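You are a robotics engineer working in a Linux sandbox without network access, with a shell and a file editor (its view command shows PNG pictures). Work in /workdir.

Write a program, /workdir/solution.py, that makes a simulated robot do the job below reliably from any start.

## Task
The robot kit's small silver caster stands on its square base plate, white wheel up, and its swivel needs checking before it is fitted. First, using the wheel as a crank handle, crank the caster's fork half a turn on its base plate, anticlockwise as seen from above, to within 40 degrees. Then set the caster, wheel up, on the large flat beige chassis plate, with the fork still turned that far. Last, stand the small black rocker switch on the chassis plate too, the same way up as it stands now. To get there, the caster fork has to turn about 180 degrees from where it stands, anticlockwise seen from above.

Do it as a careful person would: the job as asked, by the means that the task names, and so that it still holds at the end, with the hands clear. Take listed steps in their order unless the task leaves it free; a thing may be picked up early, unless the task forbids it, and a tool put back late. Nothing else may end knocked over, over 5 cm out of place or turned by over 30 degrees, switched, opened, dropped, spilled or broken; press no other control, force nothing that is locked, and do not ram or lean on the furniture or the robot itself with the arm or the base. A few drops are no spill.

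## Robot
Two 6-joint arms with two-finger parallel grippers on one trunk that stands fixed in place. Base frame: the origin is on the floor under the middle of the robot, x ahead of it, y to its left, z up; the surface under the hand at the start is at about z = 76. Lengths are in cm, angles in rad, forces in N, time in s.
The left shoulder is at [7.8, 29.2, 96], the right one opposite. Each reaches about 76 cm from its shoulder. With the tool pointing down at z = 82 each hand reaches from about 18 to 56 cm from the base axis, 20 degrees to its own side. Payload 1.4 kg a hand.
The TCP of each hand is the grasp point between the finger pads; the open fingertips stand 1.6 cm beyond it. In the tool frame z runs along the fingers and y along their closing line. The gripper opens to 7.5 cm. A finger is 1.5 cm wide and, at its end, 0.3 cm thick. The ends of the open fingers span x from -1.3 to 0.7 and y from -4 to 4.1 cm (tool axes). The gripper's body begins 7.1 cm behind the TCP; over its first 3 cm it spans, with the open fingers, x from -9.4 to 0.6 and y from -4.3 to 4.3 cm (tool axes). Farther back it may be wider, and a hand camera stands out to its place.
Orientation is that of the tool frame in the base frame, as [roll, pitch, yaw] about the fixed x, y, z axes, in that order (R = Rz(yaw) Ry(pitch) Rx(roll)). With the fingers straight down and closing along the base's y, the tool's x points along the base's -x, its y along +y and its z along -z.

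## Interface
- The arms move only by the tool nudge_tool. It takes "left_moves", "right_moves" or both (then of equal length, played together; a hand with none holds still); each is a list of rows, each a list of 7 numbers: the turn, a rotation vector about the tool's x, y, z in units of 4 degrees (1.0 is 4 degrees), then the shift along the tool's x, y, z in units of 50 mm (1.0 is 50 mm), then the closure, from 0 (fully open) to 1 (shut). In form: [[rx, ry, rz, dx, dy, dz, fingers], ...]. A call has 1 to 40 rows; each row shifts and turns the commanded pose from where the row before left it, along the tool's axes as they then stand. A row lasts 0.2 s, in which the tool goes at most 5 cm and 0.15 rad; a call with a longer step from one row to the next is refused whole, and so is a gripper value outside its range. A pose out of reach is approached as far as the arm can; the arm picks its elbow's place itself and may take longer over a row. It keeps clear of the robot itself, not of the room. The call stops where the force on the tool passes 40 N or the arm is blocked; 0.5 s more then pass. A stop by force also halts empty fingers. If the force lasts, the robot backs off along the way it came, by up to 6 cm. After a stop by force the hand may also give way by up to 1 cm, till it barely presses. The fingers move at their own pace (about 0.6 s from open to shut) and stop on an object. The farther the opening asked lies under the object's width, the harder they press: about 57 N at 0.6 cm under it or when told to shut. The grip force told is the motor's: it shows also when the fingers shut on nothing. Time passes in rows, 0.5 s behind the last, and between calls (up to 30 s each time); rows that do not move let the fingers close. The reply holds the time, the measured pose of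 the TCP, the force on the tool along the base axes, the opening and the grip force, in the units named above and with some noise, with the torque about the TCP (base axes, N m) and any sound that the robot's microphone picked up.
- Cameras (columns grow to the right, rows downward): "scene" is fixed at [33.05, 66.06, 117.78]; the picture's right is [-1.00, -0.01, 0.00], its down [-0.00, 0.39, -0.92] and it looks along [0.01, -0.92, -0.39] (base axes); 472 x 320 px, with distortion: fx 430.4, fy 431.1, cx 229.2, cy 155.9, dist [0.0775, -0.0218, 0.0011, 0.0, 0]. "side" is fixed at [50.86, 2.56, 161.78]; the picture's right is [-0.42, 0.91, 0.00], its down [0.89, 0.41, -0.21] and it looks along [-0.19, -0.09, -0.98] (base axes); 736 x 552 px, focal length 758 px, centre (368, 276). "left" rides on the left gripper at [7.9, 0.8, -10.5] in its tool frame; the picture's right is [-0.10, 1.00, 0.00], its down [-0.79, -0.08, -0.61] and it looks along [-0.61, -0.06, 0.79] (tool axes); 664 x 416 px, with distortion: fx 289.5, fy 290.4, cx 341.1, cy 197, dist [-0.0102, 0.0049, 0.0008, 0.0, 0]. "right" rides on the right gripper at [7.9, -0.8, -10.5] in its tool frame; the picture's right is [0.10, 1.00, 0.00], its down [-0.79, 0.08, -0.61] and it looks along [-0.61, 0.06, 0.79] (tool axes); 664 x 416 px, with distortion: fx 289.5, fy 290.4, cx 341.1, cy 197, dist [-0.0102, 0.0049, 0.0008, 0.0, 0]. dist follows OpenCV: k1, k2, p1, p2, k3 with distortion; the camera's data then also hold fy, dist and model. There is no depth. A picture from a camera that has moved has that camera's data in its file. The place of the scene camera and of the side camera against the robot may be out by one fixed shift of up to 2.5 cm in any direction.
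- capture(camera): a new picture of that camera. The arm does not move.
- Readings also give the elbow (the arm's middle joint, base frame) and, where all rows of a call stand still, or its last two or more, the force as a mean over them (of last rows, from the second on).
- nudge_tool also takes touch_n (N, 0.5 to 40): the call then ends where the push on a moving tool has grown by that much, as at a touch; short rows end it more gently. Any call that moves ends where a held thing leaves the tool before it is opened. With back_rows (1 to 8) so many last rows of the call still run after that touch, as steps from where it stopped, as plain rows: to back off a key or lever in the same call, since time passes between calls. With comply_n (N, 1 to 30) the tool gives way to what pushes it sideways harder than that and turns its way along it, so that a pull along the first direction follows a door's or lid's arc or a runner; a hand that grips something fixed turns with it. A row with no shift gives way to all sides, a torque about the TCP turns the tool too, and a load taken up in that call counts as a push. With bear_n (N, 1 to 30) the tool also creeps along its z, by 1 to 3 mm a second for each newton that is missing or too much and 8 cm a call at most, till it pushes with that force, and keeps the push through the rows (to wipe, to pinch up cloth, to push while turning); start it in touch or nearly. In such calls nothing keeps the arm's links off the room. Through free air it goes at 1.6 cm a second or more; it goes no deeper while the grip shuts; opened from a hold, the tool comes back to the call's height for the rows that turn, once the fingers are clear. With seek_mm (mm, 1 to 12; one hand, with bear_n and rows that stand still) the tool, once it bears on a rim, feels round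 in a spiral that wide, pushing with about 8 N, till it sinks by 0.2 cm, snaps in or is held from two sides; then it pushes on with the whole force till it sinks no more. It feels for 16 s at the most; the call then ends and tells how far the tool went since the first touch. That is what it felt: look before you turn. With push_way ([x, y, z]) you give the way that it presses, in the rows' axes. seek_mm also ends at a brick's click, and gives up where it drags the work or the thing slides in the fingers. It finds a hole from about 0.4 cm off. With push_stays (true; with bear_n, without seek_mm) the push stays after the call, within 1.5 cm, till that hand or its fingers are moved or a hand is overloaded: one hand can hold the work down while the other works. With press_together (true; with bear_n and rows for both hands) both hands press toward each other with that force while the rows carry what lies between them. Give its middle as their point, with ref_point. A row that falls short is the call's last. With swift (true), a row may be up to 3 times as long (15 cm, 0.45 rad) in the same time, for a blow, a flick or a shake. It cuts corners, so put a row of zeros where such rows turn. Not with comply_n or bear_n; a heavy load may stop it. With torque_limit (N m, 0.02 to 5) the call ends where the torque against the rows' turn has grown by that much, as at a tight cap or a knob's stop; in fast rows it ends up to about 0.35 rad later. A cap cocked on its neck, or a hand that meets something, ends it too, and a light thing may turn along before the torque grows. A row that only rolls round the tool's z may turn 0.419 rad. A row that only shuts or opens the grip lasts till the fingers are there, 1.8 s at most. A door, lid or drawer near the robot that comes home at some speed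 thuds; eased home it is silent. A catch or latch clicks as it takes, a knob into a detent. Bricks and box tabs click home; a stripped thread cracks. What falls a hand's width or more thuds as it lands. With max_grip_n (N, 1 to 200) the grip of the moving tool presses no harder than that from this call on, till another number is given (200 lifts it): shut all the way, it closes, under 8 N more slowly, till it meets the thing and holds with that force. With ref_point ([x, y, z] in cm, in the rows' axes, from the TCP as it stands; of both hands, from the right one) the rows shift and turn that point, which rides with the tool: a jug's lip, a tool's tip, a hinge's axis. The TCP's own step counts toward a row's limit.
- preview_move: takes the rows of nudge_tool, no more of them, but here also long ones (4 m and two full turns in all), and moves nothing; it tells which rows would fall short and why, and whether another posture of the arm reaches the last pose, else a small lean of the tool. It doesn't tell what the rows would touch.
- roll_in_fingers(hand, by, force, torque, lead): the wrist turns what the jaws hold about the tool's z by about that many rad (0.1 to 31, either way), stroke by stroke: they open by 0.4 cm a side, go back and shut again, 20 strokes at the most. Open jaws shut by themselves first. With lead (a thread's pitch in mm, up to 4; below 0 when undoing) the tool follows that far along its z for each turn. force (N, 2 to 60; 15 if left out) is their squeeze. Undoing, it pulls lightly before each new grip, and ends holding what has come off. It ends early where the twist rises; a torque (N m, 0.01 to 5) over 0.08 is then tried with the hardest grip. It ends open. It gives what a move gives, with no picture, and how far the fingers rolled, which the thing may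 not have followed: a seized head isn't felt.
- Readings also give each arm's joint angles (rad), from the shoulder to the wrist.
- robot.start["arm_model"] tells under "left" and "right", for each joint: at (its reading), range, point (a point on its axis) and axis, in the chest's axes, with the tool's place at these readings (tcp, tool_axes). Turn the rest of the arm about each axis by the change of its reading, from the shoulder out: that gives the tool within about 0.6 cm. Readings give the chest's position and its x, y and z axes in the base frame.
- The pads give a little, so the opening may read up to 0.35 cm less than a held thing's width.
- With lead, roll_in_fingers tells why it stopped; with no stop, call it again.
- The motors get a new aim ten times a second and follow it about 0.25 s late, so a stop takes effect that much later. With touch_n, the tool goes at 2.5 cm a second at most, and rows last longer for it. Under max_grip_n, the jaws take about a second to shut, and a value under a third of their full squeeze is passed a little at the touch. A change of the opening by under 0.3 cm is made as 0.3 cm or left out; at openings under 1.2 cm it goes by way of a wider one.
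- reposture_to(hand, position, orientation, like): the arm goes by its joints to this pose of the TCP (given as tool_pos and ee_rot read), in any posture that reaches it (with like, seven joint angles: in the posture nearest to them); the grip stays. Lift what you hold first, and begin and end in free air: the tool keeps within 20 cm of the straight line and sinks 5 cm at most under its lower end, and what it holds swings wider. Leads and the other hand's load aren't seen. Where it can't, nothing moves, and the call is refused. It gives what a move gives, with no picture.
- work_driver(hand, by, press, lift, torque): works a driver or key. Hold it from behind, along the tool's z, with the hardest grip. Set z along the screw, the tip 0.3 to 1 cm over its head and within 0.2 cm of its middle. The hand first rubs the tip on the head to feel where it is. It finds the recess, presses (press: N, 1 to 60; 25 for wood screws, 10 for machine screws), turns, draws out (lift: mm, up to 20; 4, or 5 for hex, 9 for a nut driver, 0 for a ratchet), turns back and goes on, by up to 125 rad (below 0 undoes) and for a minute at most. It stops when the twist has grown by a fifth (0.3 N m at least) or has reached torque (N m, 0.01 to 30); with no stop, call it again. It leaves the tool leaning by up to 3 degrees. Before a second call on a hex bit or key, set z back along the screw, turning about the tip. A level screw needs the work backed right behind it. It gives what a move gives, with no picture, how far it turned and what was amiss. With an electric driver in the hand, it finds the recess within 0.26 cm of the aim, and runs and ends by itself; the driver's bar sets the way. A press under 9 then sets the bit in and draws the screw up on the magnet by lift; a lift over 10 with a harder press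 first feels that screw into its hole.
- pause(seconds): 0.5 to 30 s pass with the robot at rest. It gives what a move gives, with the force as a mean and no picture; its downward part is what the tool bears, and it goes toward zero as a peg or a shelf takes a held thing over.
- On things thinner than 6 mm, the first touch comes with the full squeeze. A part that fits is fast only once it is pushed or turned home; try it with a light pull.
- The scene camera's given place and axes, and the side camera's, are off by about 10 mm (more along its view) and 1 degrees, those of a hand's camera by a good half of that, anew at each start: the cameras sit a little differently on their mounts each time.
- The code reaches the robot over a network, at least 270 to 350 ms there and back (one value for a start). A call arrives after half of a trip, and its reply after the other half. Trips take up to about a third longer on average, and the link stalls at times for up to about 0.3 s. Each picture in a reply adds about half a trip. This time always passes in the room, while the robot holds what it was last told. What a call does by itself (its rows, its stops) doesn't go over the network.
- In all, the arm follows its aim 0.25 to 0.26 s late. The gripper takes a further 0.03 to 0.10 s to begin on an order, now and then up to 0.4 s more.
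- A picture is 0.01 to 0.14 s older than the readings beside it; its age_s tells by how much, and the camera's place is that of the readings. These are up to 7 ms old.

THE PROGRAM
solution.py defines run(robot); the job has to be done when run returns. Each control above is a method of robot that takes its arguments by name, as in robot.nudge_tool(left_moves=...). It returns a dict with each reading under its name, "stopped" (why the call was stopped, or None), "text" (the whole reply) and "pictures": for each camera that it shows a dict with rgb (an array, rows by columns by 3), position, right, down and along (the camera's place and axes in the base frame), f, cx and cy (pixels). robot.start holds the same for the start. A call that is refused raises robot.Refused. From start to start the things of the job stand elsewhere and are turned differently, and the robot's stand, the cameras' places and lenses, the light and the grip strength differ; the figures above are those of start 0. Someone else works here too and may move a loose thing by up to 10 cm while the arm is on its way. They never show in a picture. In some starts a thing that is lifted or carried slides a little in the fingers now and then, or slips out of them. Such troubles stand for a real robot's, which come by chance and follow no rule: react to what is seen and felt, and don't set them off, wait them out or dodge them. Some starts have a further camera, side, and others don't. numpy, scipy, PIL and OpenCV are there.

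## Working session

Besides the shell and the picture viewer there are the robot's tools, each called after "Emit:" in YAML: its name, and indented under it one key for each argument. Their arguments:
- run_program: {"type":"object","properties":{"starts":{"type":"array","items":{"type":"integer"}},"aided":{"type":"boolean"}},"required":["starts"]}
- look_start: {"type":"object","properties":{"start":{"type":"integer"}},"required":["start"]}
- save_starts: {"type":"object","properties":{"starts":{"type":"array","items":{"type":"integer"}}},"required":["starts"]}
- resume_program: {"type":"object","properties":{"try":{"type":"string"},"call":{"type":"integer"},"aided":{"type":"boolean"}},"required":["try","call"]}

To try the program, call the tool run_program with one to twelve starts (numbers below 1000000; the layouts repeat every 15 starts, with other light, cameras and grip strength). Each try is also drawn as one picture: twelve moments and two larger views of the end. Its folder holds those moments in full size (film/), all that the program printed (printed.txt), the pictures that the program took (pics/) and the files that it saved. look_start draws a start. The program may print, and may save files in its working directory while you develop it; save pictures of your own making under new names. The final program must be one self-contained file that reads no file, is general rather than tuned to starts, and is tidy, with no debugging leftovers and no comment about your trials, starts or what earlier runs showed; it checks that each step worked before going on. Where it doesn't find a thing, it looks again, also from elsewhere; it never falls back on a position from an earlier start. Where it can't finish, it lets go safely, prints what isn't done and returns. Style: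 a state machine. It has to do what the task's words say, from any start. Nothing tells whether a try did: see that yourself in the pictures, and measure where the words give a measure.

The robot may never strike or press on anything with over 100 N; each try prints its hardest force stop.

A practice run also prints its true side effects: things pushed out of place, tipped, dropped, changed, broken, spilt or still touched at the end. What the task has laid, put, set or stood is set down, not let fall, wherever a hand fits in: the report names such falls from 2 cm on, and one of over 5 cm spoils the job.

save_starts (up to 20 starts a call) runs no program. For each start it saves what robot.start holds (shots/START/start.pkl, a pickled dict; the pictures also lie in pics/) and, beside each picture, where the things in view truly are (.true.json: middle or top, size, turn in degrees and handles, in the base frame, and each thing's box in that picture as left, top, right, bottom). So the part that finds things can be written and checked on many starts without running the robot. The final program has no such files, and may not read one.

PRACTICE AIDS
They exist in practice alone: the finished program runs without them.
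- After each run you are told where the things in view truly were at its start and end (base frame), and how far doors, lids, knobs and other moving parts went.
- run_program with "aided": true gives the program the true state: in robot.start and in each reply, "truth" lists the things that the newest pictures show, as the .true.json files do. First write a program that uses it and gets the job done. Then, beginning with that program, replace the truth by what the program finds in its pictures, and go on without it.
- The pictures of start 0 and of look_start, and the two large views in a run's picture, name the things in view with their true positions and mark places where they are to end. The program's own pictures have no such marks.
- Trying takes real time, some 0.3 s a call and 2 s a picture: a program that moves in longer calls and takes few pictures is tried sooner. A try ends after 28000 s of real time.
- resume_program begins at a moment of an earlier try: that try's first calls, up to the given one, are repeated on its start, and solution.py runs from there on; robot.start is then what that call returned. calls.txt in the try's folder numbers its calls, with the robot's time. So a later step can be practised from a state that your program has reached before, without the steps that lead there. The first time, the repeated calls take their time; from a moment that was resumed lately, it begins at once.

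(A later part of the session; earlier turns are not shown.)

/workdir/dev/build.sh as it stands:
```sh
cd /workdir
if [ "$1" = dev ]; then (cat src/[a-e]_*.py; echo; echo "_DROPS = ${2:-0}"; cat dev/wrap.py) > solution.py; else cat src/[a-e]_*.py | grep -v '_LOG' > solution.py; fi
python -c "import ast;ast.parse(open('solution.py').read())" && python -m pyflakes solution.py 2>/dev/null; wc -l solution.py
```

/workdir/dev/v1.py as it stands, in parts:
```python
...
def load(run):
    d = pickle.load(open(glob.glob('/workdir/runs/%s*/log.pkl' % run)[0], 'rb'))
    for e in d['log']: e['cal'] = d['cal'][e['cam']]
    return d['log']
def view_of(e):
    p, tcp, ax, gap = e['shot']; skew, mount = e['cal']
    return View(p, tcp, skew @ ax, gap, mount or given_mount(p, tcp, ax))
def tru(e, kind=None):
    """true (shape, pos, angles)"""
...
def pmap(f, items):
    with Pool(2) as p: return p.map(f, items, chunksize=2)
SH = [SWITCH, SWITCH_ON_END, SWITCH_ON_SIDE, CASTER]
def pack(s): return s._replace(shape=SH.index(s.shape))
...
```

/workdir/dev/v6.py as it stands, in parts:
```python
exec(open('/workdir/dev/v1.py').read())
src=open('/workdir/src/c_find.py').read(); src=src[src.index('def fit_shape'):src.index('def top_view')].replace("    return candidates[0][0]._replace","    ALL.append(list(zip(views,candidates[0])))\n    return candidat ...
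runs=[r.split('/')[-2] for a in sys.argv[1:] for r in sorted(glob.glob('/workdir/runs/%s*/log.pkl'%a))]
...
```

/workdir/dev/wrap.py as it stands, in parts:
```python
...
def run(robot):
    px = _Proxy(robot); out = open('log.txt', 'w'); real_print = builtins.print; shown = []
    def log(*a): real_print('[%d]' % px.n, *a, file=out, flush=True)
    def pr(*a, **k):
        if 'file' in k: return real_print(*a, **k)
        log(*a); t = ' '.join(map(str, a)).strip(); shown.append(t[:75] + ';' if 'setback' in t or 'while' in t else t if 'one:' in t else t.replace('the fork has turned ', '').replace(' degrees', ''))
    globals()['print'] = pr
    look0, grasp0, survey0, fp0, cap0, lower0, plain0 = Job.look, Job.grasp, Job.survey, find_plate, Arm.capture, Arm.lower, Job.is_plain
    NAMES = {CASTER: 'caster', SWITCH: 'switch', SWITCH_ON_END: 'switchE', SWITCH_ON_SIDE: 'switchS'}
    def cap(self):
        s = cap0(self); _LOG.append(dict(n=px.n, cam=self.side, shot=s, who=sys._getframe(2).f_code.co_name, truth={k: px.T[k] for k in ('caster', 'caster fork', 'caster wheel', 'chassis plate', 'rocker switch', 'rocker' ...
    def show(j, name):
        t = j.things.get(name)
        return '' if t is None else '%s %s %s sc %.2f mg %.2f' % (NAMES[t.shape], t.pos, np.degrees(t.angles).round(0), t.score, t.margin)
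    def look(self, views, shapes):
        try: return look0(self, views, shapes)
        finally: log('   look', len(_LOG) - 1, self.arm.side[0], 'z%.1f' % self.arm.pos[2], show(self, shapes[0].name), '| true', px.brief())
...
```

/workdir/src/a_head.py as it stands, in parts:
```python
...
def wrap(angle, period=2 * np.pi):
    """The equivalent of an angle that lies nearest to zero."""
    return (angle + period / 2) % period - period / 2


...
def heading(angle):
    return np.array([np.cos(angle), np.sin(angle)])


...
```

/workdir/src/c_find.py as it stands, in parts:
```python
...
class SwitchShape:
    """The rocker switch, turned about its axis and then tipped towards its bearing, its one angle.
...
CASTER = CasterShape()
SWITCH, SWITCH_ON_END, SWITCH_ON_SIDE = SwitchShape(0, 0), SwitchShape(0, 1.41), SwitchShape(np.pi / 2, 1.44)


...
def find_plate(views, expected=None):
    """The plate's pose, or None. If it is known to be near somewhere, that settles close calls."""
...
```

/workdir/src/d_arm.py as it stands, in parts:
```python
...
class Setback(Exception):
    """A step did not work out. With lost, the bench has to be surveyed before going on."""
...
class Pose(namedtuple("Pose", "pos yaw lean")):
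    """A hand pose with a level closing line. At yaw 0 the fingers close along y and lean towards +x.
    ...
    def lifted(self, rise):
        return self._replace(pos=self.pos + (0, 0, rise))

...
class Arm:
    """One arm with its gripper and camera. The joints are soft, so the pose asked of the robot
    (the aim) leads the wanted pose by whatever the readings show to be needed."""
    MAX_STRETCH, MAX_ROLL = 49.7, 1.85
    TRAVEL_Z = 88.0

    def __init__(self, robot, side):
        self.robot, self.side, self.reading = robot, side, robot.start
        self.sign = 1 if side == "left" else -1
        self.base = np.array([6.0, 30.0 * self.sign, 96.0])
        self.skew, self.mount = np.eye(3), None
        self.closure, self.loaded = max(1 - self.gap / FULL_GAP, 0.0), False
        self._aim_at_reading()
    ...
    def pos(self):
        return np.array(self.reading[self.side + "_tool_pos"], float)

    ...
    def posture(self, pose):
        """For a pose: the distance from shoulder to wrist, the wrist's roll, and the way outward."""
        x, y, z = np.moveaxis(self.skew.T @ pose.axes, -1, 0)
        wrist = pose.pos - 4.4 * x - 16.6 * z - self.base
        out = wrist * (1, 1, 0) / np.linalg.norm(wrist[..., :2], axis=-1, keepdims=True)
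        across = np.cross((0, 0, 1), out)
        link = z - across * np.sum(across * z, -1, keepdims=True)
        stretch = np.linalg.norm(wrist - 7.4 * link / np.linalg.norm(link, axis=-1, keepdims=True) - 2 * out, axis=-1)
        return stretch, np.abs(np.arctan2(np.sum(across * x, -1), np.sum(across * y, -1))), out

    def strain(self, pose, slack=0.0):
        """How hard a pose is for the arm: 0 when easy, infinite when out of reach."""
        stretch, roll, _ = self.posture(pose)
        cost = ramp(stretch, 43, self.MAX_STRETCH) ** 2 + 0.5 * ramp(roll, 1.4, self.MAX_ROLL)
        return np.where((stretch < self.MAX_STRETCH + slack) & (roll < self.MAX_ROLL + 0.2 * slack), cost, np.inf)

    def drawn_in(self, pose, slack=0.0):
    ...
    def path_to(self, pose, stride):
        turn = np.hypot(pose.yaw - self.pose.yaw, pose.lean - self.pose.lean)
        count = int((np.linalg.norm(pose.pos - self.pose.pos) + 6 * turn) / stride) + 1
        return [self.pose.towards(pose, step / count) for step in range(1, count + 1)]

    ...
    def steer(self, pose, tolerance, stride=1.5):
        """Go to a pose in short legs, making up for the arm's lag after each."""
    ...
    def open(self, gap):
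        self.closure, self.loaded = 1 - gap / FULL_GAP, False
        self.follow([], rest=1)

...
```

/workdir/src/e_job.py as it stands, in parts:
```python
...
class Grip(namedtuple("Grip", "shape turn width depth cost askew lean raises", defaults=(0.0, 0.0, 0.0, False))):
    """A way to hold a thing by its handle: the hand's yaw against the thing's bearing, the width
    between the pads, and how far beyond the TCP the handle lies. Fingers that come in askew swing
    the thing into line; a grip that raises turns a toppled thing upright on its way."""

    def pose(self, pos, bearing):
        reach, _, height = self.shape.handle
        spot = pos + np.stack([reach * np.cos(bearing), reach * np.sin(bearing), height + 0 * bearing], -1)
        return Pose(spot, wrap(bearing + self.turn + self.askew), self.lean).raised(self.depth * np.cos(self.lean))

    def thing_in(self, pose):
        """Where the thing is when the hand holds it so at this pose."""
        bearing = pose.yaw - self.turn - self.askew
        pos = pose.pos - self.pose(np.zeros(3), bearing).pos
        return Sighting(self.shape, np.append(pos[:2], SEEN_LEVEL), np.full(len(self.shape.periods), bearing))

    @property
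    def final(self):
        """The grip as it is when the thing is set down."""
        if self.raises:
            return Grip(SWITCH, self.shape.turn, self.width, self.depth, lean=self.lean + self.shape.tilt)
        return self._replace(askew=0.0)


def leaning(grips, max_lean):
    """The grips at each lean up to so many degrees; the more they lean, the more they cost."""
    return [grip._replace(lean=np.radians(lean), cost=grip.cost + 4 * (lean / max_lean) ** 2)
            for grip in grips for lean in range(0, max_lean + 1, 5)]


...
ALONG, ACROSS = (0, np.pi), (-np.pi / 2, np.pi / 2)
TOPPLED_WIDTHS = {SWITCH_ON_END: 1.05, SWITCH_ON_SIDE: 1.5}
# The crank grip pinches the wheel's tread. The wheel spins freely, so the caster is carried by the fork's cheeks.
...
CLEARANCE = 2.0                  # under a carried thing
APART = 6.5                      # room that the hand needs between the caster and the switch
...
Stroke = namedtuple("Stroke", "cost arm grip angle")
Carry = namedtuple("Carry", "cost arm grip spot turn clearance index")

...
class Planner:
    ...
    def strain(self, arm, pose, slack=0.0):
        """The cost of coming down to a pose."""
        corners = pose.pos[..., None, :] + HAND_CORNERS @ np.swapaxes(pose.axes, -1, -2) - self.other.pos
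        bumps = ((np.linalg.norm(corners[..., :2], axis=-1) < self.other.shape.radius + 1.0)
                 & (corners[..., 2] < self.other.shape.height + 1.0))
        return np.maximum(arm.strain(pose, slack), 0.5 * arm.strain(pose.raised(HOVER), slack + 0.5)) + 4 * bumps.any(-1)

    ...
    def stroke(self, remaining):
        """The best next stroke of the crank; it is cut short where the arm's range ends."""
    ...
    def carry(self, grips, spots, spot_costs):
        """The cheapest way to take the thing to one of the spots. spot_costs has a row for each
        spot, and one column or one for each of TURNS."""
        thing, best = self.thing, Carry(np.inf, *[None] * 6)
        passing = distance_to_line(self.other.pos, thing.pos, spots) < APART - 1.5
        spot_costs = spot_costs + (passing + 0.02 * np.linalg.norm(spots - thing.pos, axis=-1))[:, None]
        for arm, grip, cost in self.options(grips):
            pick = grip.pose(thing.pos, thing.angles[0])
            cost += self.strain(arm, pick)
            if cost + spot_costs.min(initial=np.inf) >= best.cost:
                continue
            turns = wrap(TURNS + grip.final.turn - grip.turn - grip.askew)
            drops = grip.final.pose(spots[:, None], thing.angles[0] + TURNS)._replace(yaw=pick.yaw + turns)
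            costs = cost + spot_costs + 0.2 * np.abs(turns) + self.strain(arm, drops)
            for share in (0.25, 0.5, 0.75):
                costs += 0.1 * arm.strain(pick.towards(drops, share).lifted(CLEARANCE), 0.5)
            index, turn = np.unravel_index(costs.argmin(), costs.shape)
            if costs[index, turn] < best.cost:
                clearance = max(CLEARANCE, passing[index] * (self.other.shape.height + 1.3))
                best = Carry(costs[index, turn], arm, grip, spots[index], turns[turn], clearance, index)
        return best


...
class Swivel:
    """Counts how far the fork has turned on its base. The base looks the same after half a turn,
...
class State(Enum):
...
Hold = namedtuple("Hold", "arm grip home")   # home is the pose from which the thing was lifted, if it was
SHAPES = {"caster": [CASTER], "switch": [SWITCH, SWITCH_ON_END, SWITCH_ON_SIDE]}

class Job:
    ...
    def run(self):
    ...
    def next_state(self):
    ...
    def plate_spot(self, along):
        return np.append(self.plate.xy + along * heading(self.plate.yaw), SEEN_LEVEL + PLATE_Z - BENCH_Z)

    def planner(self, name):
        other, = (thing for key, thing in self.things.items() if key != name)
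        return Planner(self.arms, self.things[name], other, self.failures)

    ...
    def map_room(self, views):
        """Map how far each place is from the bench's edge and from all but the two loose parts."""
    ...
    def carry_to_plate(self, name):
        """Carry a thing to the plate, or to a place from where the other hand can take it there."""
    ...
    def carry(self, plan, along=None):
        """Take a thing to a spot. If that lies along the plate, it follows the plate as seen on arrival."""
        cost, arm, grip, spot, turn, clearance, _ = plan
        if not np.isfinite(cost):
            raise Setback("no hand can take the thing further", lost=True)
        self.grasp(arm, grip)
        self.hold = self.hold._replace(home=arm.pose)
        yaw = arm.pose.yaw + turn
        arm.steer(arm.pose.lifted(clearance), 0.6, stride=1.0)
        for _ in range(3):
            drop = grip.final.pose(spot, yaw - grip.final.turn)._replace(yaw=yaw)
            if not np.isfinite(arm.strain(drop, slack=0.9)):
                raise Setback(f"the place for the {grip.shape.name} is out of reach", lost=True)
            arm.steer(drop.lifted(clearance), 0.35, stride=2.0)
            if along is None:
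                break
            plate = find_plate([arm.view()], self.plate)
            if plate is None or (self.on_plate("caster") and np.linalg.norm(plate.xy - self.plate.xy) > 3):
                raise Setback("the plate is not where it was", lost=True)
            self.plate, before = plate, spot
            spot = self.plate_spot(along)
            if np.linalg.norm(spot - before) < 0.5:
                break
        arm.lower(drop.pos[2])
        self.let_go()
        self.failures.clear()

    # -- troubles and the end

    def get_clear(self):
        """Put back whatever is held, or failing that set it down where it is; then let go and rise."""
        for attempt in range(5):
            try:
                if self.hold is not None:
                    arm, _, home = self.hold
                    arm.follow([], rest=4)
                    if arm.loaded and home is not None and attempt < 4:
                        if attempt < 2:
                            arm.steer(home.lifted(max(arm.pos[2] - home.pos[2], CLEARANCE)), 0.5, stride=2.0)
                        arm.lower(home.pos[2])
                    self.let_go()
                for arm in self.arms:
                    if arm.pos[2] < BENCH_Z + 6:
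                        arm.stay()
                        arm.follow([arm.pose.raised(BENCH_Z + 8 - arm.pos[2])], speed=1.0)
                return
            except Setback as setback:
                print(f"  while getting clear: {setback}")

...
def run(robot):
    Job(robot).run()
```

```bash
cd /workdir; sed -n '/^17[7-9] /,/^215 /p' runs/014_start61/moves.txt | sed -E 's/r\[[^]]*\] y-?[0-9]+ t[0-9]+//; s/lead \[[^]]*\]//' | cut -c1-200; ls runs/014_start61 runs/014_start61/pics | head -30; cat runs/014_start61/*.txt | grep -i -m5 "slid\|slip"
```

```text
177 296 l steer<grasp pos [48.55 12.49 78.  ] err [-0.11  0.02  0.11]  rot [ 0.2  0.3 -0.4] F [-4.1  2.4  2.6] gap 4.06  c[50.3, 11.4, 76.1] y-117 t0  f192  
178 299 l grip<grasp pos [48.83 12.34 78.09] err [ 0.17 -0.13  0.2 ]  rot [ 0. -0. -0.] F [-2.13  1.09  1.6 ] gap 1.82  c[50.3, 11.3, 76.2] y-118 t1  f192  
179 300 l grip<grasp pos [48.82 12.33 78.08] err [ 0.16 -0.14  0.19]  rot [ 0. -0. -0.] F [-1.54  0.8   1.38] gap 1.82  c[50.3, 11.3, 76.2] y-118 t1  f192  
180 301 l steer<carry pos [48.83 12.36 78.11] err [ 0.17 -0.11 -0.45]  rot [ 0. -0. -0.] F [ 0.7  0.3 -1.8] gap 1.82  c[50.3, 11.3, 76.2] y-118 t1  f192  
181 302 l steer<carry pos [48.52 12.43 78.71] err [-0.14 -0.04 -0.52]  rot [ 0.3  0.6 -0.1] F [ 2.2  0.  -2.7] gap 1.82  c[50.0, 11.4, 76.7] y-118 t1  f192  
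182 304 l steer<carry pos [48.28 12.54 79.42] err [-0.38  0.07 -0.47]  rot [ 0.4  1.1 -0. ] F [-0.3 -0.2 -3.2] gap 1.82  c[49.7, 11.5, 77.4] y-118 t1  f192  
183 305 l steer<carry pos [48.55 12.5  79.78] err [-0.11  0.03 -0.11]  rot [ 0.5  1.1 -0. ] F [-0.9  1.2 -4.1] gap 1.82  c[50.0, 11.4, 77.7] y-118 t1  f192  
184 306 l steer<carry pos [49.44 10.49 81.13] err [ 0.45 -0.09  1.15]  rot [-0.1 -0.4 -0.4] F [-0.4  1.7 -0.3] gap 1.82  c[50.9, 9.4, 79.2] y-118 t1  f192  
185 307 l steer<carry pos [49.18  8.93 80.26] err [-0.15  0.24  0.19]  rot [ 0.1  0.2 -0.3] F [-1.9  1.5  0.7] gap 1.82  c[50.6, 7.9, 78.2] y-118 t1  f192  
186 308 l steer<carry pos [49.96  6.86 80.41] err [0.29 0.06 0.24]  rot [-0.1 -0.3 -0.4] F [-3.4  3.   0.7] gap 1.82  c[51.4, 5.8, 78.4] y-118 t1  f192  
187 310 l steer<carry pos [50.01  4.84 80.35] err [ 0.   -0.07  0.09]  rot [-0.1 -0.1 -0.4] F [-5.2  2.7  0.1] gap 1.82  c[51.5, 3.7, 78.4] y-118 t1  f192  
188 311 l steer<carry pos [50.5   3.02 80.33] err [ 0.16  0.01 -0.02]  rot [-0.1 -0.3 -0.5] F [-3.2  3.1  0.2] gap 1.82  c[52.0, 1.9, 78.3] y-118 t1  f192  
189 312 l steer<carry pos [50.7   1.15 80.46] err [0.02 0.03 0.02]  rot [-0.1 -0.3 -0.4] F [-3.3  3.1  1.9] gap 1.82  c[52.2, 0.0, 78.4] y-118 t1  f192  
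190 313 l steer<carry pos [51.09 -0.84 80.51] err [ 0.07 -0.07 -0.02]  rot [-0.2 -0.2 -0.5] F [-3.6  3.7  1.1] gap 1.82  c[52.5, -2.0, 78.5] y-118 t1  f192  
191 315 l steer<carry pos [51.22 -2.62 80.69] err [-0.14  0.04  0.07]  rot [-0.1 -0.2 -0.4] F [-4.4  4.2  1.2] gap 1.82  c[52.7, -3.8, 78.6] y-118 t1  f192  
192 316 l steer<carry pos [51.7  -4.55 80.71] err [ 0.01  0.   -0.  ]  rot [-0.2 -0.3 -0.4] F [-0.9  1.6 -1.3] gap 1.82  c[53.2, -5.7, 78.6] y-118 t1  f192  
193 317 l steer<carry pos [51.96 -6.43 80.72] err [-0.07  0.01 -0.08]  rot [-0.2 -0.2 -0.5] F [-5.6  5.1  0.8] gap 1.82  c[53.4, -7.6, 78.6] y-118 t0  f192  
194 318 l steer<carry pos [52.47 -8.35 80.96] err [ 0.1  -0.01  0.07]  rot [-0.1 -0.2 -0.4] F [-5.6  5.2 -1.3] gap 1.82  c[53.9, -9.5, 78.8] y-118 t0  f192  
195 320 l steer<carry pos [ 52.67 -10.33  81.07] err [-0.03 -0.1   0.09]  rot [-0.2 -0.2 -0.5] F [-5.8  5.2  1.8] gap 1.82  c[54.1, -11.6, 78.9] y-118 t0  f192  
196 321 l steer<carry pos [ 53.07 -12.07  81.08] err [0.03 0.05 0.01]  rot [-0.1 -0.1 -0.5] F [-6.   5.4 -0.2] gap 1.82  c[54.5, -13.3, 78.8] y-118 t0  f192  
197 322 l steer<carry pos [ 53.42 -13.96  81.1 ] err [ 0.04  0.05 -0.07]  rot [-0.2 -0.2 -0.4] F [-7.2  8.2  0.6] gap 1.82  c[54.9, -15.2, 78.8] y-118 t0  f192  
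199 325 l lower<lower pos [ 53.32 -13.88  80.5 ] err [-0.06  0.13 -0.07]  rot [ 0.2  0.3 -0.4] F [-5.81  6.66  0.94] gap 1.82  c[54.8, -15.1, 78.2] y-118 t1  f192  
200 327 l lower<lower pos [ 53.32 -13.89  80.11] err [-0.06  0.12 -0.11]  rot [ 0.4  0.4 -0.5] F [-4.81  5.13  1.1 ] gap 1.82  c[54.8, -15.1, 77.8] y-118 t1  f192  
201 328 l lower<lower pos [ 53.42 -13.99  80.1 ] err [0.04 0.02 0.23]  rot [-0.1 -0.  -0.5] F [ 1.68 -1.54  1.43] gap 1.82  c[54.9, -15.2, 77.8] y-118 t0  f192  
202 330 l lower<lower pos [ 53.36 -13.95  79.54] err [-0.02  0.06  0.02]  rot [ 0.2  0.3 -0.4] F [-1.87  2.25  0.99] gap 1.82  c[54.8, -15.2, 77.2] y-118 t1  f192  
203 332 l lower<lower pos [ 53.42 -14.04  79.49] err [ 0.04 -0.03  0.32]  rot [ 0.  -0.  -0.4] F [-1.14  1.52  1.53] gap 1.82  c[54.9, -15.3, 77.2] y-118 t0  f192  
204 333 l lower<lower pos [ 53.42 -14.07  79.  ] err [ 0.04 -0.06  0.18]  rot [-0.1  0.  -0.5] F [-2.19  2.7   1.4 ] gap 1.82  c[54.9, -15.3, 76.7] y-118 t0  f192  
205 335 l lower<lower pos [ 53.46 -14.09  78.72] err [ 0.08 -0.08  0.25]  rot [-0.1  0.  -0.5] F [-5.6   5.82  1.57] gap 1.82  c[54.9, -15.3, 76.4] y-120 t0  f194  
206 336 l lower<lower pos [ 53.57 -14.15  78.72] err [ 0.19 -0.14  0.6 ]  rot [-0.4 -0.3 -0.5] F [-2.17  2.47  1.94] gap 1.82  c[55.1, -15.5, 76.5] y-121 t1  f195  
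207 338 l lower<lower pos [ 53.68 -14.25  78.69] err [ 0.3  -0.24  0.92]  rot [-0.7 -0.6 -0.4] F [-1.69  1.83  2.6 ] gap 1.82  c[55.2, -15.6, 76.5] y-123 t1  f197  
208 340 l lower<lower pos [ 53.78 -14.37  78.67] err [ 0.4  -0.36  1.25]  rot [-0.9 -0.9 -0.4] F [-3.26  3.26  3.16] gap 1.82  c[55.3, -15.7, 76.5] y-125 t2  f199  
209 342 l lower<lower pos [ 53.91 -14.52  78.63] err [ 0.53 -0.51  1.56]  rot [-1.3 -1.3 -0.4] F [-3.63  3.75  3.45] gap 1.82  c[55.5, -15.9, 76.5] y-128 t2  f202  
210 343 l lower<lower pos [ 54.08 -14.65  78.61] err [ 0.7  -0.64  1.89]  rot [-1.7 -1.6 -0.4] F [-3.09  3.25  3.86] gap 1.82  c[55.6, -16.0, 76.5] y-130 t3  f204  
211 345 l lower<lower pos [ 54.21 -14.81  78.59] err [ 0.83 -0.8   2.22]  rot [-2.1 -2.1 -0.4] F [-3.54  4.07  4.51] gap 1.82  c[55.8, -16.2, 76.5] y-132 t3  f206  
212 346 l stay<lower pos [ 54.21 -14.83  78.66] err [ 0.   -0.02  0.07]  rot [-2.2 -2.2 -0.4] F [-1.4  1.7  0.6] gap 1.82  c[55.8, -16.2, 76.5] y-132 t3  f206  
213 347 l open<let_go pos [ 53.71 -14.36  78.11] err [-0.5   0.45 -0.48]  rot [-0.7 -0.6 -0.3] F [-5.03  5.56  1.44] gap 4.42  c[55.8, -16.2, 76.4] y-132 t0  f206  
214 349 l steer<let_go pos [ 53.23 -13.94  77.71] err [-0.3   0.45 -1.68]  rot [ 0.1  0.2 -0.2] F [11.2 -9.9 -1.8] gap 4.42  c[55.7, -16.2, 76.4] y-132 t0  f206  
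215 350 l steer<let_go pos [ 52.76 -13.95  79.56] err [-0.09  0.02 -0.63]  rot [ 0.2  0.3 -0.3] F [10.8 -8.3 -2.8] gap 4.42  c[55.7, -16.2, 76.4] y-132 t0  f206  
runs/014_start61:
calls.txt
film
film.png
log.pkl
log.txt
moves.txt
pics
printed.txt
solution.py

runs/014_start61/pics:
000_left.json
000_left.png
000_right.json
000_right.png
000_scene.json
000_scene.png
000_side.json
000_side.png
005_left.json
005_left.png
008_left.json
008_left.png
010_left.json
010_left.png
013_left.json
013_left.png
018_right.json
018_right.png
```

```bash
cd /workdir; cat dev/t_plan.py; ls runs | grep -E "^01[0134]"
```

```text
exec(open('/workdir/dev/v1.py').read()); exec(open('/workdir/src/d_arm.py').read()); exec(open('/workdir/src/e_job.py').read())
class R: start=pickle.load(open('/workdir/shots/0/start.pkl','rb'))
for g in RAISING_GRIPS.values():
    g=g[0]; print(g.shape.handle,g.depth,np.degrees([g.lean,g.final.lean]),g.pose(np.zeros(3),0.).pos,g.final.pose(np.zeros(3),-g.final.turn).pos)
for run in sys.argv[1:]:
    L=load(run)[:8]; V=[view_of(e) for e in L]; j=Job(R)
    for a in j.arms: a.mount=(np.array([7.9,0,-10.5]),None)
    j.things={k:tru(L[-1],k) for k in SHAPES}; j.plate=find_plate(V); j.map_room(V); j.swivel=Swivel(j.things['caster'])
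    def carry(p,along=None): print('   ',round(float(p.cost),1),p.arm and (p.arm.side,np.degrees([p.grip.turn,p.grip.askew,p.grip.lean,p.turn]).round(),p.spot,along,p.grip.raises),'%.1fs'%(time.time()-t0))
    j.carry=carry; print(run); t0=time.time(); s=j.planner('caster').stroke(np.pi); a,p=j.planner('caster').viewpoint([]); print('   stroke',s.cost,np.degrees([s.grip.lean,s.angle]),'view',a.side,p.pos,np.degrees(p[1:]),'%.1fs'%(time.time()-t0))
    for f in(j.make_room,lambda:j.carry_to_plate('caster'),lambda:j.carry_to_plate('switch')): t0=time.time(); f()
    for b in(0,1.5,3,4.5):
        j.things['switch']=j.things['switch']._replace(shape=SWITCH_ON_END,angles=np.array([b])); t0=time.time(); j.raise_switch()
010_start45
011_start46
011_start47
011_start48
011_start49
011_start50
011_start51
011_start52
013_start49
013_start53
013_start54
013_start55
013_start56
013_start57
013_start58
013_start59
014_start60
014_start61
014_start63
014_start64
```

```bash
cd /workdir; cp -r src src_v2; python - <<'E'
import re
def sub(f,a,b):
    s=open(f).read(); assert s.count(a)==1,(f,a,s.count(a)); open(f,'w').write(s.replace(a,b))
sub('src/c_find.py','''SWITCH, SWITCH_ON_END, SWITCH_ON_SIDE = SwitchShape(0, 0), SwitchShape(0, 1.41), SwitchShape(np.pi / 2, 1.44)
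''','''SWITCH, SWITCH_UPSIDE_DOWN = SwitchShape(0, 0), SwitchShape(0, 2.95)
SWITCH_ON_END, SWITCH_ON_SIDE = SwitchShape(0, 1.41), SwitchShape(np.pi / 2, 1.44)
''')
sub('src/d_arm.py','''    MAX_STRETCH, MAX_ROLL = 49.7, 1.85
''','''    UPPER_ARM, FOREARM = 26.4, 25.2
    MAX_STRETCH, MAX_BEND, MAX_ROLL = 49.7, 1.72, 1.85
''')
sub('src/d_arm.py','''        """For a pose: the distance from shoulder to wrist, the wrist's roll, and the way outward."""
        x, y, z = np.moveaxis(self.skew.T @ pose.axes, -1, 0)
        wrist = pose.pos - 4.4 * x - 16.6 * z - self.base
        out = wrist * (1, 1, 0) / np.linalg.norm(wrist[..., :2], axis=-1, keepdims=True)
        across = np.cross((0, 0, 1), out)
        link = z - across * np.sum(across * z, -1, keepdims=True)
        stretch = np.linalg.norm(wrist - 7.4 * link / np.linalg.norm(link, axis=-1, keepdims=True) - 2 * out, axis=-1)
        return stretch, np.abs(np.arctan2(np.sum(across * x, -1), np.sum(across * y, -1))), out
''','''        """For a pose: the distance from shoulder to wrist, the wrist's roll, and the way outward.
        A wrist that is bent down to its limit counts as a stretch to the limit."""
        x, y, z = np.moveaxis(self.skew.T @ pose.axes, -1, 0)
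        hand = pose.pos - 4.4 * x - 16.6 * z - self.base
        radius = np.linalg.norm(hand[..., :2], axis=-1)
        out = hand * (1, 1, 0) / radius[..., None]
        across = np.cross((0, 0, 1), out)
        outward_lean = np.arctan2(np.sum(out * z, -1), -z[..., 2])
        ahead, up = radius - 2 - 7.4 * np.sin(outward_lean), hand[..., 2] + 7.4 * np.cos(outward_lean)
        stretch = np.hypot(ahead, up)
        cosine = (self.FOREARM ** 2 + stretch ** 2 - self.UPPER_ARM ** 2) / (2 * self.FOREARM * stretch)
        bend = np.arctan2(up, ahead) + np.arcsin(np.minimum(cosine, 1)) - outward_lean
        roll = np.arctan2(np.sum(across * x, -1), np.sum(across * y, -1))
        return np.maximum(stretch, self.MAX_STRETCH + 30 * (bend - self.MAX_BEND)), np.abs(roll), out
''')
f='src/e_job.py'
sub(f,'''    the thing into line; a grip that raises turns a toppled thing upright on its way."""''','''    the thing into line; a grip that raises turns a toppled thing up by a quarter turn on its way."""''')
sub(f,'''            return Grip(SWITCH, self.shape.turn, self.width, self.depth, lean=self.lean + self.shape.tilt)
''','''            shape = SWITCH_ON_END if self.shape is SWITCH_UPSIDE_DOWN else SWITCH
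            return Grip(shape, self.shape.turn, self.width, self.depth, lean=self.lean + 1.42)
''')
sub(f,'''TOPPLED_WIDTHS = {SWITCH_ON_END: 1.05, SWITCH_ON_SIDE: 1.5}''','''TOPPLED_WIDTHS = {SWITCH_ON_END: 1.05, SWITCH_ON_SIDE: 1.5, SWITCH_UPSIDE_DOWN: 1.0}''')
sub(f,'''SHAPES = {"caster": [CASTER], "switch": [SWITCH, SWITCH_ON_END, SWITCH_ON_SIDE]}''','''SHAPES = {"caster": [CASTER], "switch": [SWITCH, *TOPPLED_WIDTHS]}''')
sub(f,'''"cost arm grip spot turn clearance index")''','''"cost arm grip spot turn index")''')
sub(f,'''Carry(np.inf, *[None] * 6)''','''Carry(np.inf, *[None] * 5)''')
sub(f,'''                clearance = max(CLEARANCE, passing[index] * (self.other.shape.height + 1.3))
                best = Carry(costs[index, turn], arm, grip, spots[index], turns[turn], clearance, index)
        return best
''','''                best = Carry(costs[index, turn], arm, grip, spots[index], turns[turn], index)
        return best

    def way_round(self, arm, end):
        """The hand's way to a pose, bent round the other thing on the easier side."""
        poses = [arm.pose] + arm.path_to(end, 2.0)
        offsets = np.array([pose.pos - self.other.pos for pose in poses])[:, :2]
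        radius = min(APART - 0.5, *np.linalg.norm(offsets[[0, -1]], axis=1))
        bearing = np.arctan2(*(offsets[-1] - offsets[0])[::-1])
        widths = np.sqrt(np.maximum(radius ** 2 - (offsets @ heading(bearing)) ** 2, 0))
        ways = []
        for aside in (heading(bearing + turn) for turn in ACROSS):
            pushes = (widths > 0) * np.maximum(widths - offsets @ aside, 0)
            way = [pose._replace(pos=pose.pos + np.append(push * aside, 0)) for pose, push in zip(poses, pushes)]
            ways.append((0.1 * pushes.sum() + min(max(arm.strain(pose, 0.9) for pose in way), 3), way[1:-1]))
        return min(ways, key=lambda way: way[0])[1]
''')
sub(f,'''        cost, arm, grip, spot, turn, clearance, _ = plan''','''        cost, arm, grip, spot, turn, _ = plan''')
sub(f,'''        arm.steer(arm.pose.lifted(clearance), 0.6, stride=1.0)
''','''        arm.steer(arm.pose.lifted(CLEARANCE), 0.6, stride=1.0)
''')
sub(f,'''            arm.steer(drop.lifted(clearance), 0.35, stride=2.0)
''','''            self.convey(drop)
''')
sub(f,'''    # -- troubles and the end
''','''    def convey(self, pose):
        """Bring what is held to just over a pose. It stays low, so that it can't fall far."""
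        arm, grip, _ = self.hold
        for stop in self.planner(grip.shape.name).way_round(arm, pose.lifted(CLEARANCE)):
            arm.steer(stop, 1.5, stride=3.0)
        arm.steer(pose.lifted(CLEARANCE), 0.35, stride=2.0)

    # -- troubles and the end
''')
sub(f,'''                            arm.steer(home.lifted(max(arm.pos[2] - home.pos[2], CLEARANCE)), 0.5, stride=2.0)
''','''                            arm.steer(arm.pose.lifted(home.pos[2] + CLEARANCE - arm.pose.pos[2]), 0.6, stride=1.0)
                            self.convey(home)
''')
sub('dev/wrap.py',"SWITCH_ON_SIDE: 'switchS'}","SWITCH_ON_SIDE: 'switchS', SWITCH_UPSIDE_DOWN: 'switchU'}")
sub('dev/v1.py',"SH = [SWITCH, SWITCH_ON_END, SWITCH_ON_SIDE, CASTER]","SH = [SWITCH, SWITCH_ON_END, SWITCH_ON_SIDE, CASTER, SWITCH_UPSIDE_DOWN]")
E
cat > dev/t_plan.py <<'E'
# simulate the whole plan on recorded surveys
exec(open('/workdir/dev/v1.py').read()); exec(open('/workdir/src/d_arm.py').read()); exec(open('/workdir/src/e_job.py').read())
class R: start=pickle.load(open('/workdir/shots/0/start.pkl','rb'))
RUNS=['010_start45','011_start46','011_start47','011_start48','011_start49','011_start50','011_start51','011_start52','013_start53','013_start54','013_start55','013_start56','013_start57','013_start58','013_start59']
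def sim(run, topple=None):
    L=load(run)[:8]; V=[view_of(e) for e in L]; j=Job(R); out=[]
    for a in j.arms: a.mount=(np.array([7.9,0,-10.5]),None)
    j.things={k:tru(L[-1],k) for k in SHAPES}; j.plate=find_plate(V); j.map_room(V); j.swivel=Swivel(j.things['caster']); j.checked=True
    def carry(p,along=None):
        if not np.isfinite(p.cost): out.append('INF'); raise Setback('x')
        t=j.things[p.grip.shape.name]; pick=p.grip.pose(t.pos,t.angles[0]); yaw=pick.yaw+p.turn; drop=p.grip.final.pose(p.spot,yaw-p.grip.final.turn)._replace(yaw=yaw)
        p.arm.pose=pick.lifted(2); w=j.planner(t.shape.name).way_round(p.arm,drop.lifted(2)); o=j.planner(t.shape.name).other
        dm=min([np.linalg.norm((q.pos-o.pos)[:2]) for q in w],default=99); st=max([float(p.arm.strain(q,.9)) for q in w],default=0)
        j.things[t.shape.name]=p.grip.final.thing_in(drop)
        out.append('%s:%s%.0f%s%s>%s[%.1f%s%s]'%(t.shape.name[0],p.arm.side[0],np.degrees(p.grip.lean),'a' if p.grip.askew else '','^' if p.grip.raises else '',along if along is not None else '(%.0f,%.0f)'%tuple(p.spot[:2]),p.cost,' d%.1f'%dm if dm<6.1 else '',' ST' if st>2 else ''))
    def crank():
        s=j.planner('caster').stroke(j.swivel.remaining); j.swivel.turned+=s.angle; t=j.things['caster']; j.things['caster']=t._replace(angles=t.angles+(s.angle,0)); out.append('%s%.0f'%(s.arm.side[0],np.degrees(s.grip.lean)))
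    j.carry=carry
    steps={State.CRANK:crank,State.MAKE_ROOM:j.make_room,State.CARRY_CASTER:lambda:j.carry_to_plate('caster'),State.CARRY_SWITCH:lambda:j.carry_to_plate('switch'),State.RAISE_SWITCH:j.raise_switch}
    if topple: j.swivel.turned=np.pi; j.things['caster']=j.things['caster']._replace(pos=j.plate_spot(-2)); j.things['switch']=j.things['switch']._replace(shape=SH[topple[0]],angles=np.array([topple[1]]),pos=j.plate_spot(5.8) if topple[2] else j.things['switch'].pos)
    try:
        for _ in range(16):
            s=j.next_state()
            if s is State.DONE: break
            steps[s]()
        else: out.append('LOOP')
    except Setback: pass
    return '%2d '%(int(run[-2:])%15)+' '.join(out)
def sim2(a): return sim(*a)
if __name__=='__main__':
    a=Arm(R,'left'); print(a.posture(a.pose)[0], Arm(R,'right').posture(Pose(np.array([40.25,-10.97,87.03]),.35,-.22))[0])
    if sys.argv[1:]==['t']: print('\n'.join(pmap(sim2,[(r,(sh,b+i,(i+k)%2)) for i,r in enumerate(RUNS) for k,(sh,b) in enumerate(((1,0.),(2,2.),(4,4.)))])))
    else: print('\n'.join(pmap(sim,RUNS)))
E
time python dev/t_plan.py
```

```text
47.255910760338224 49.57082603676661
 0 l0 l0 l0 c:l15>-4.3[0.8] s:l25>2.6[3.9 d6.0]
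 1 l0 l5 l5 c:l45>-4.3[5.0 d6.0] s:r20>2.6[3.2 d6.0]
 2 c:l25>(42,-8)[2.3 d6.0] r0 r0 r0 c:r0>-2.0[0.2] s:l10>(40,-2)[4.2] s:r10>5.8[0.7]
 3 r10 r0 c:r20>(42,-6)[1.6 d5.4] r0 r0 c:r0>-2.0[0.3] s:r20>5.8[1.9]
 4 l0 l0 l0 l0 c:r20>-2.0[1.5 d6.0] s:r15>5.8[2.2]
 5 c:r30>(42,-4)[3.5] r0 r5 r5 c:r5>-2.0[0.4] s:r15>5.8[1.8]
 6 c:l5>(38,8)[0.9] l0 l0 l0 c:r15>-2.0[1.1] s:l25>5.8[2.3]
 7 c:l25>(42,-8)[3.3] r0 r0 r0 r0 c:r0>-2.0[0.4] s:l0>(40,-2)[3.8] s:r5>5.8[0.6 d6.0]
 8 l0 l0 l0 c:r15>-2.0[1.5] s:r20>5.8[4.1 d6.0]
 9 c:l20>(42,10)[1.7] l0 l0 l0 c:l30>-4.3[2.7 d6.0] s:r10>5.8[0.9 d6.0]
10 l0 l0 l0 c:l30>-2.0[3.6 d6.0] s:r15>5.8[1.2]
11 l0 l0 l0 l0 c:r25>-2.0[1.8] s:r0>5.8[0.3]
12 c:l40>(46,-12)[4.6] r0 r0 r5 c:r30>-2.0[2.3] s:r20>5.8[2.2 d6.0]
13 l10 l10 l10 l5 c:l25>-4.3[2.0] s:r20>5.8[3.2 d6.0]
14 l5 l0 l5 l5 c:l30>-4.3[4.5 d6.0] s:r25>2.6[3.1 d6.0]
real	0m8.437s
user	0m14.643s
sys	0m0.707s
```

```bash
cd /workdir; sed -i 's|cost=grip.cost + 4 \* (lean / max_lean) \*\* 2)|cost=grip.cost + 8 * (lean / max_lean) ** 3)|' src/e_job.py; python dev/t_plan.py; python dev/t_plan.py t
```

```text
47.255910760338224 49.57082603676661
 0 l0 l0 l0 c:l15>-4.3[0.6] s:l10>(36,6)[3.9] s:r10>5.8[1.7 d6.0]
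 1 l0 l5 l5 c:l10>(46,12)[5.7] c:r25>-2.0[3.3 d6.0] s:r20>5.8[3.3 d6.0]
 2 c:l25>(42,-8)[2.3 d6.0] r0 r0 r0 c:r5>-2.0[0.2] s:l10>(40,0)[3.9] s:r10>5.8[0.7]
 3 r10 r0 c:r20>(42,-6)[1.4 d5.4] r0 r5 c:r0>-2.0[0.3] s:r20>5.8[1.9]
 4 l5 l0 l5 l5 c:r20>-2.0[1.4 d6.0] s:r15>5.8[2.1]
 5 c:r30>(42,-4)[3.6] r0 r5 r5 c:r5>-2.0[0.4] s:r15>5.8[1.7]
 6 c:l5>(38,8)[0.9] l0 l0 l0 c:r15>-2.0[1.0] s:l20>5.8[2.3]
 7 c:l25>(42,-6)[3.2] r5 r0 r0 r5 c:r0>-2.0[0.5] s:l5>(40,0)[3.7] s:r10>5.8[0.7 d6.0]
 8 l0 l0 l0 c:r15>-2.0[1.4] s:r20>5.8[4.1 d6.0]
 9 c:l20>(42,10)[1.6] l0 l0 l0 c:l30>-4.3[3.0 d6.0] s:r10>5.8[0.8 d6.0]
10 l0 l0 l0 c:l25>-2.0[3.7 d6.0] s:r15>5.8[1.0]
11 l0 l0 l0 l0 c:r20>-2.0[1.7] s:r0>5.8[0.3]
12 c:l40>(46,-12)[6.0] r0 r5 r5 c:r25>-2.0[2.4] s:r20>5.8[2.2 d6.0]
13 l10 l10 l10 l5 c:l25>-4.3[2.0] s:r20>5.8[3.2 d6.0]
14 l5 l0 l5 l5 c:l30>-4.3[4.8 d6.0] s:r25>2.6[3.5 d6.0]
47.255910760338224 49.57082603676661
 0 s:l10>(36,6)[3.9] s:l-37^>(36,6)[0.6] s:r10>5.8[1.7 d6.0]
 0 s:r-37^>(36,-10)[0.9] s:r5>5.8[0.4]
 0 s:l10>(44,8)[3.5] s:l-37^>(44,8)[0.6] s:l5>(40,10)[3.3] s:l-37^>(38,6)[0.7] s:r10>5.8[1.9 d6.0]
 1 s:r15>(44,-26)[4.7] s:r-37^>(46,-24)[0.5] s:r15>5.8[1.5]
 1 s:l15>(44,0)[4.2] s:r-37^>(46,-6)[1.1] s:r15>5.8[2.5 d6.0]
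 1 s:r25>(44,-26)[6.3] s:r-37^>(48,-26)[0.6] s:r0>(44,-22)[3.1] s:r-37^>(46,-22)[0.5] s:r15>5.8[1.4]
 2 s:l10>(40,0)[3.8] s:r-37^>(42,-10)[0.8] s:r5>5.8[0.5]
 2 s:r10>(52,-26)[3.6] s:r-37^>(52,-26)[0.7] s:r10>5.8[0.6]
 2 s:l10>(40,0)[3.9] s:r-37^>(42,-10)[0.6] s:r0>(40,-10)[3.4] s:r-37^>(40,-10)[0.4] s:r5>5.8[0.5]
 3 s:r10>(44,-10)[3.6 d6.0] s:r-37^>(44,-10)[0.5] s:r10>5.8[0.7 d6.0]
 3 s:l30>(40,-2)[7.6] s:r-37^>(44,-10)[0.6] s:r10>5.8[0.7 d6.0]
 3 s:r10>(44,-10)[4.1 d6.0] s:r-37^>(44,-10)[0.6] s:r0>(44,-10)[3.2] s:r-37^>(44,-10)[0.6] s:r10>5.8[0.7 d6.0]
 4 s:r15>(38,-2)[4.3] s:l-37^>(38,-6)[0.7] s:r0>5.8[0.2]
 4 s:r0>(36,-24)[3.2 d6.0] s:r-37^>(36,-24)[0.4] s:r5>5.8[0.3]
 4 s:l15>(38,-6)[4.4] s:r-37^>(38,-6)[0.6] s:r0>(34,-20)[3.1] s:r-37^>(34,-20)[0.4] s:r0>5.8[0.2]
 5 s:r0>(40,-26)[3.1] s:r-37^>(40,-26)[0.5] s:r0>5.8[0.2]
 5 s:l-37^>(44,-2)[1.3] s:r5>5.8[0.6]
 5 s:r0>(40,-26)[3.2] s:r-37^>(40,-26)[0.5] s:r0>(40,-26)[2.9] s:r-37^>(40,-26)[0.4] s:r0>5.8[0.2]
 6 s:l10>(38,0)[3.8] s:r-37^>(38,-4)[0.7] s:r10>5.8[0.6]
 6 s:r10>(38,-12)[3.5] s:r-37^>(38,-12)[0.4] s:r10>5.8[0.7]
 6 s:l-37^>(46,4)[1.2] s:l10>(38,0)[3.6] s:r-37^>(38,-8)[0.6] s:r10>5.8[0.6]
 7 s:r0>(40,-16)[3.3] s:r-37^>(40,-16)[0.4] s:r0>5.8[0.2]
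 7 s:l10>(40,-2)[3.7] s:r-37^>(42,-8)[0.7] s:r5>5.8[0.4 d6.0]
 7 s:r-37^>(40,-16)[0.7] s:r0>(40,-16)[3.1] s:r-37^>(40,-16)[0.5] s:r0>5.8[0.2]
 8 s:l20>(36,0)[5.3] s:r-37^>(36,0)[0.7] s:r5>5.8[1.4 d6.0]
 8 s:r0>(48,-22)[3.2] s:r-37^>(48,-22)[0.5] s:r5>5.8[0.2]
 8 s:l20>(36,6)[5.2] s:r-37^>(36,0)[0.9] s:r5>(36,0)[3.2] s:l-37^>(36,0)[0.6] s:r5>5.8[1.4 d6.0]
 9 s:r10>(42,-14)[3.5] s:r-37^>(42,-14)[0.5] s:r10>5.8[0.6]
 9 s:r5>(42,-10)[3.1] s:r-37^>(42,-10)[0.5] s:r10>5.8[0.7]
 9 s:r10>(42,-18)[3.8] s:r-37^>(42,-16)[0.5] s:r0>(42,-18)[3.0] s:r-37^>(42,-16)[0.5] s:r10>5.8[0.6]
10 s:l-37^>(38,0)[1.0] s:r5>5.8[0.2]
10 s:r0>(34,-20)[3.1 d6.0] s:r-37^>(34,-20)[0.4] s:r0>5.8[0.3 d6.0]
10 s:l-37^>(40,2)[1.2] s:l5>(36,0)[3.4] s:r-37^>(38,0)[0.6] s:r5>5.8[0.2]
11 s:r-37^>(42,-10)[0.7] s:r0>5.8[0.2]
11 s:r0>(36,-6)[3.2] s:l-37^>(36,-6)[0.8] s:r0>5.8[0.3]
11 s:r-37^>(42,-10)[1.1] s:r0>(42,-10)[3.1] s:r-37^>(42,-10)[0.4] s:r0>5.8[0.2]
12 s:r5>(44,-10)[3.6] s:r-37^>(48,-10)[0.6] s:r20>5.8[2.0]
12 s:r30>(44,-20)[7.9] s:r-37^>(48,-14)[0.6] s:r20>5.8[1.9]
12 s:r10>(44,-8)[3.5] s:r-37^>(46,-8)[0.7] s:r5>(44,-16)[3.4] s:r-37^>(48,-10)[0.6] s:r20>5.8[2.1]
13 s:r10>(42,-18)[3.7] s:r-37^>(42,-16)[0.5] s:r5>5.8[0.5]
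13 s:l10>(40,0)[3.4] s:r-37^>(40,0)[0.7] s:r10>5.8[1.8 d6.0]
13 s:r10>(42,-16)[3.4] s:r-37^>(42,-16)[0.4] s:r0>(42,-16)[3.0] s:r-37^>(42,-16)[0.5] s:r10>5.8[0.6]
14 s:l-37^>(48,2)[1.6] s:r20>5.8[3.5 d6.0]
14 s:r20>(50,-24)[4.9] s:r-37^>(50,-24)[0.7] s:r20>5.8[1.9]
14 s:l15>(46,10)[5.3] s:l-37^>(46,2)[0.9] s:r15>(46,-24)[4.3 d6.0] s:r-37^>(46,-24)[0.5] s:r20>5.8[2.1 d6.1]
```

```bash
cd /workdir; sh dev/build.sh dev 2
```

```text
1352 solution.py
```

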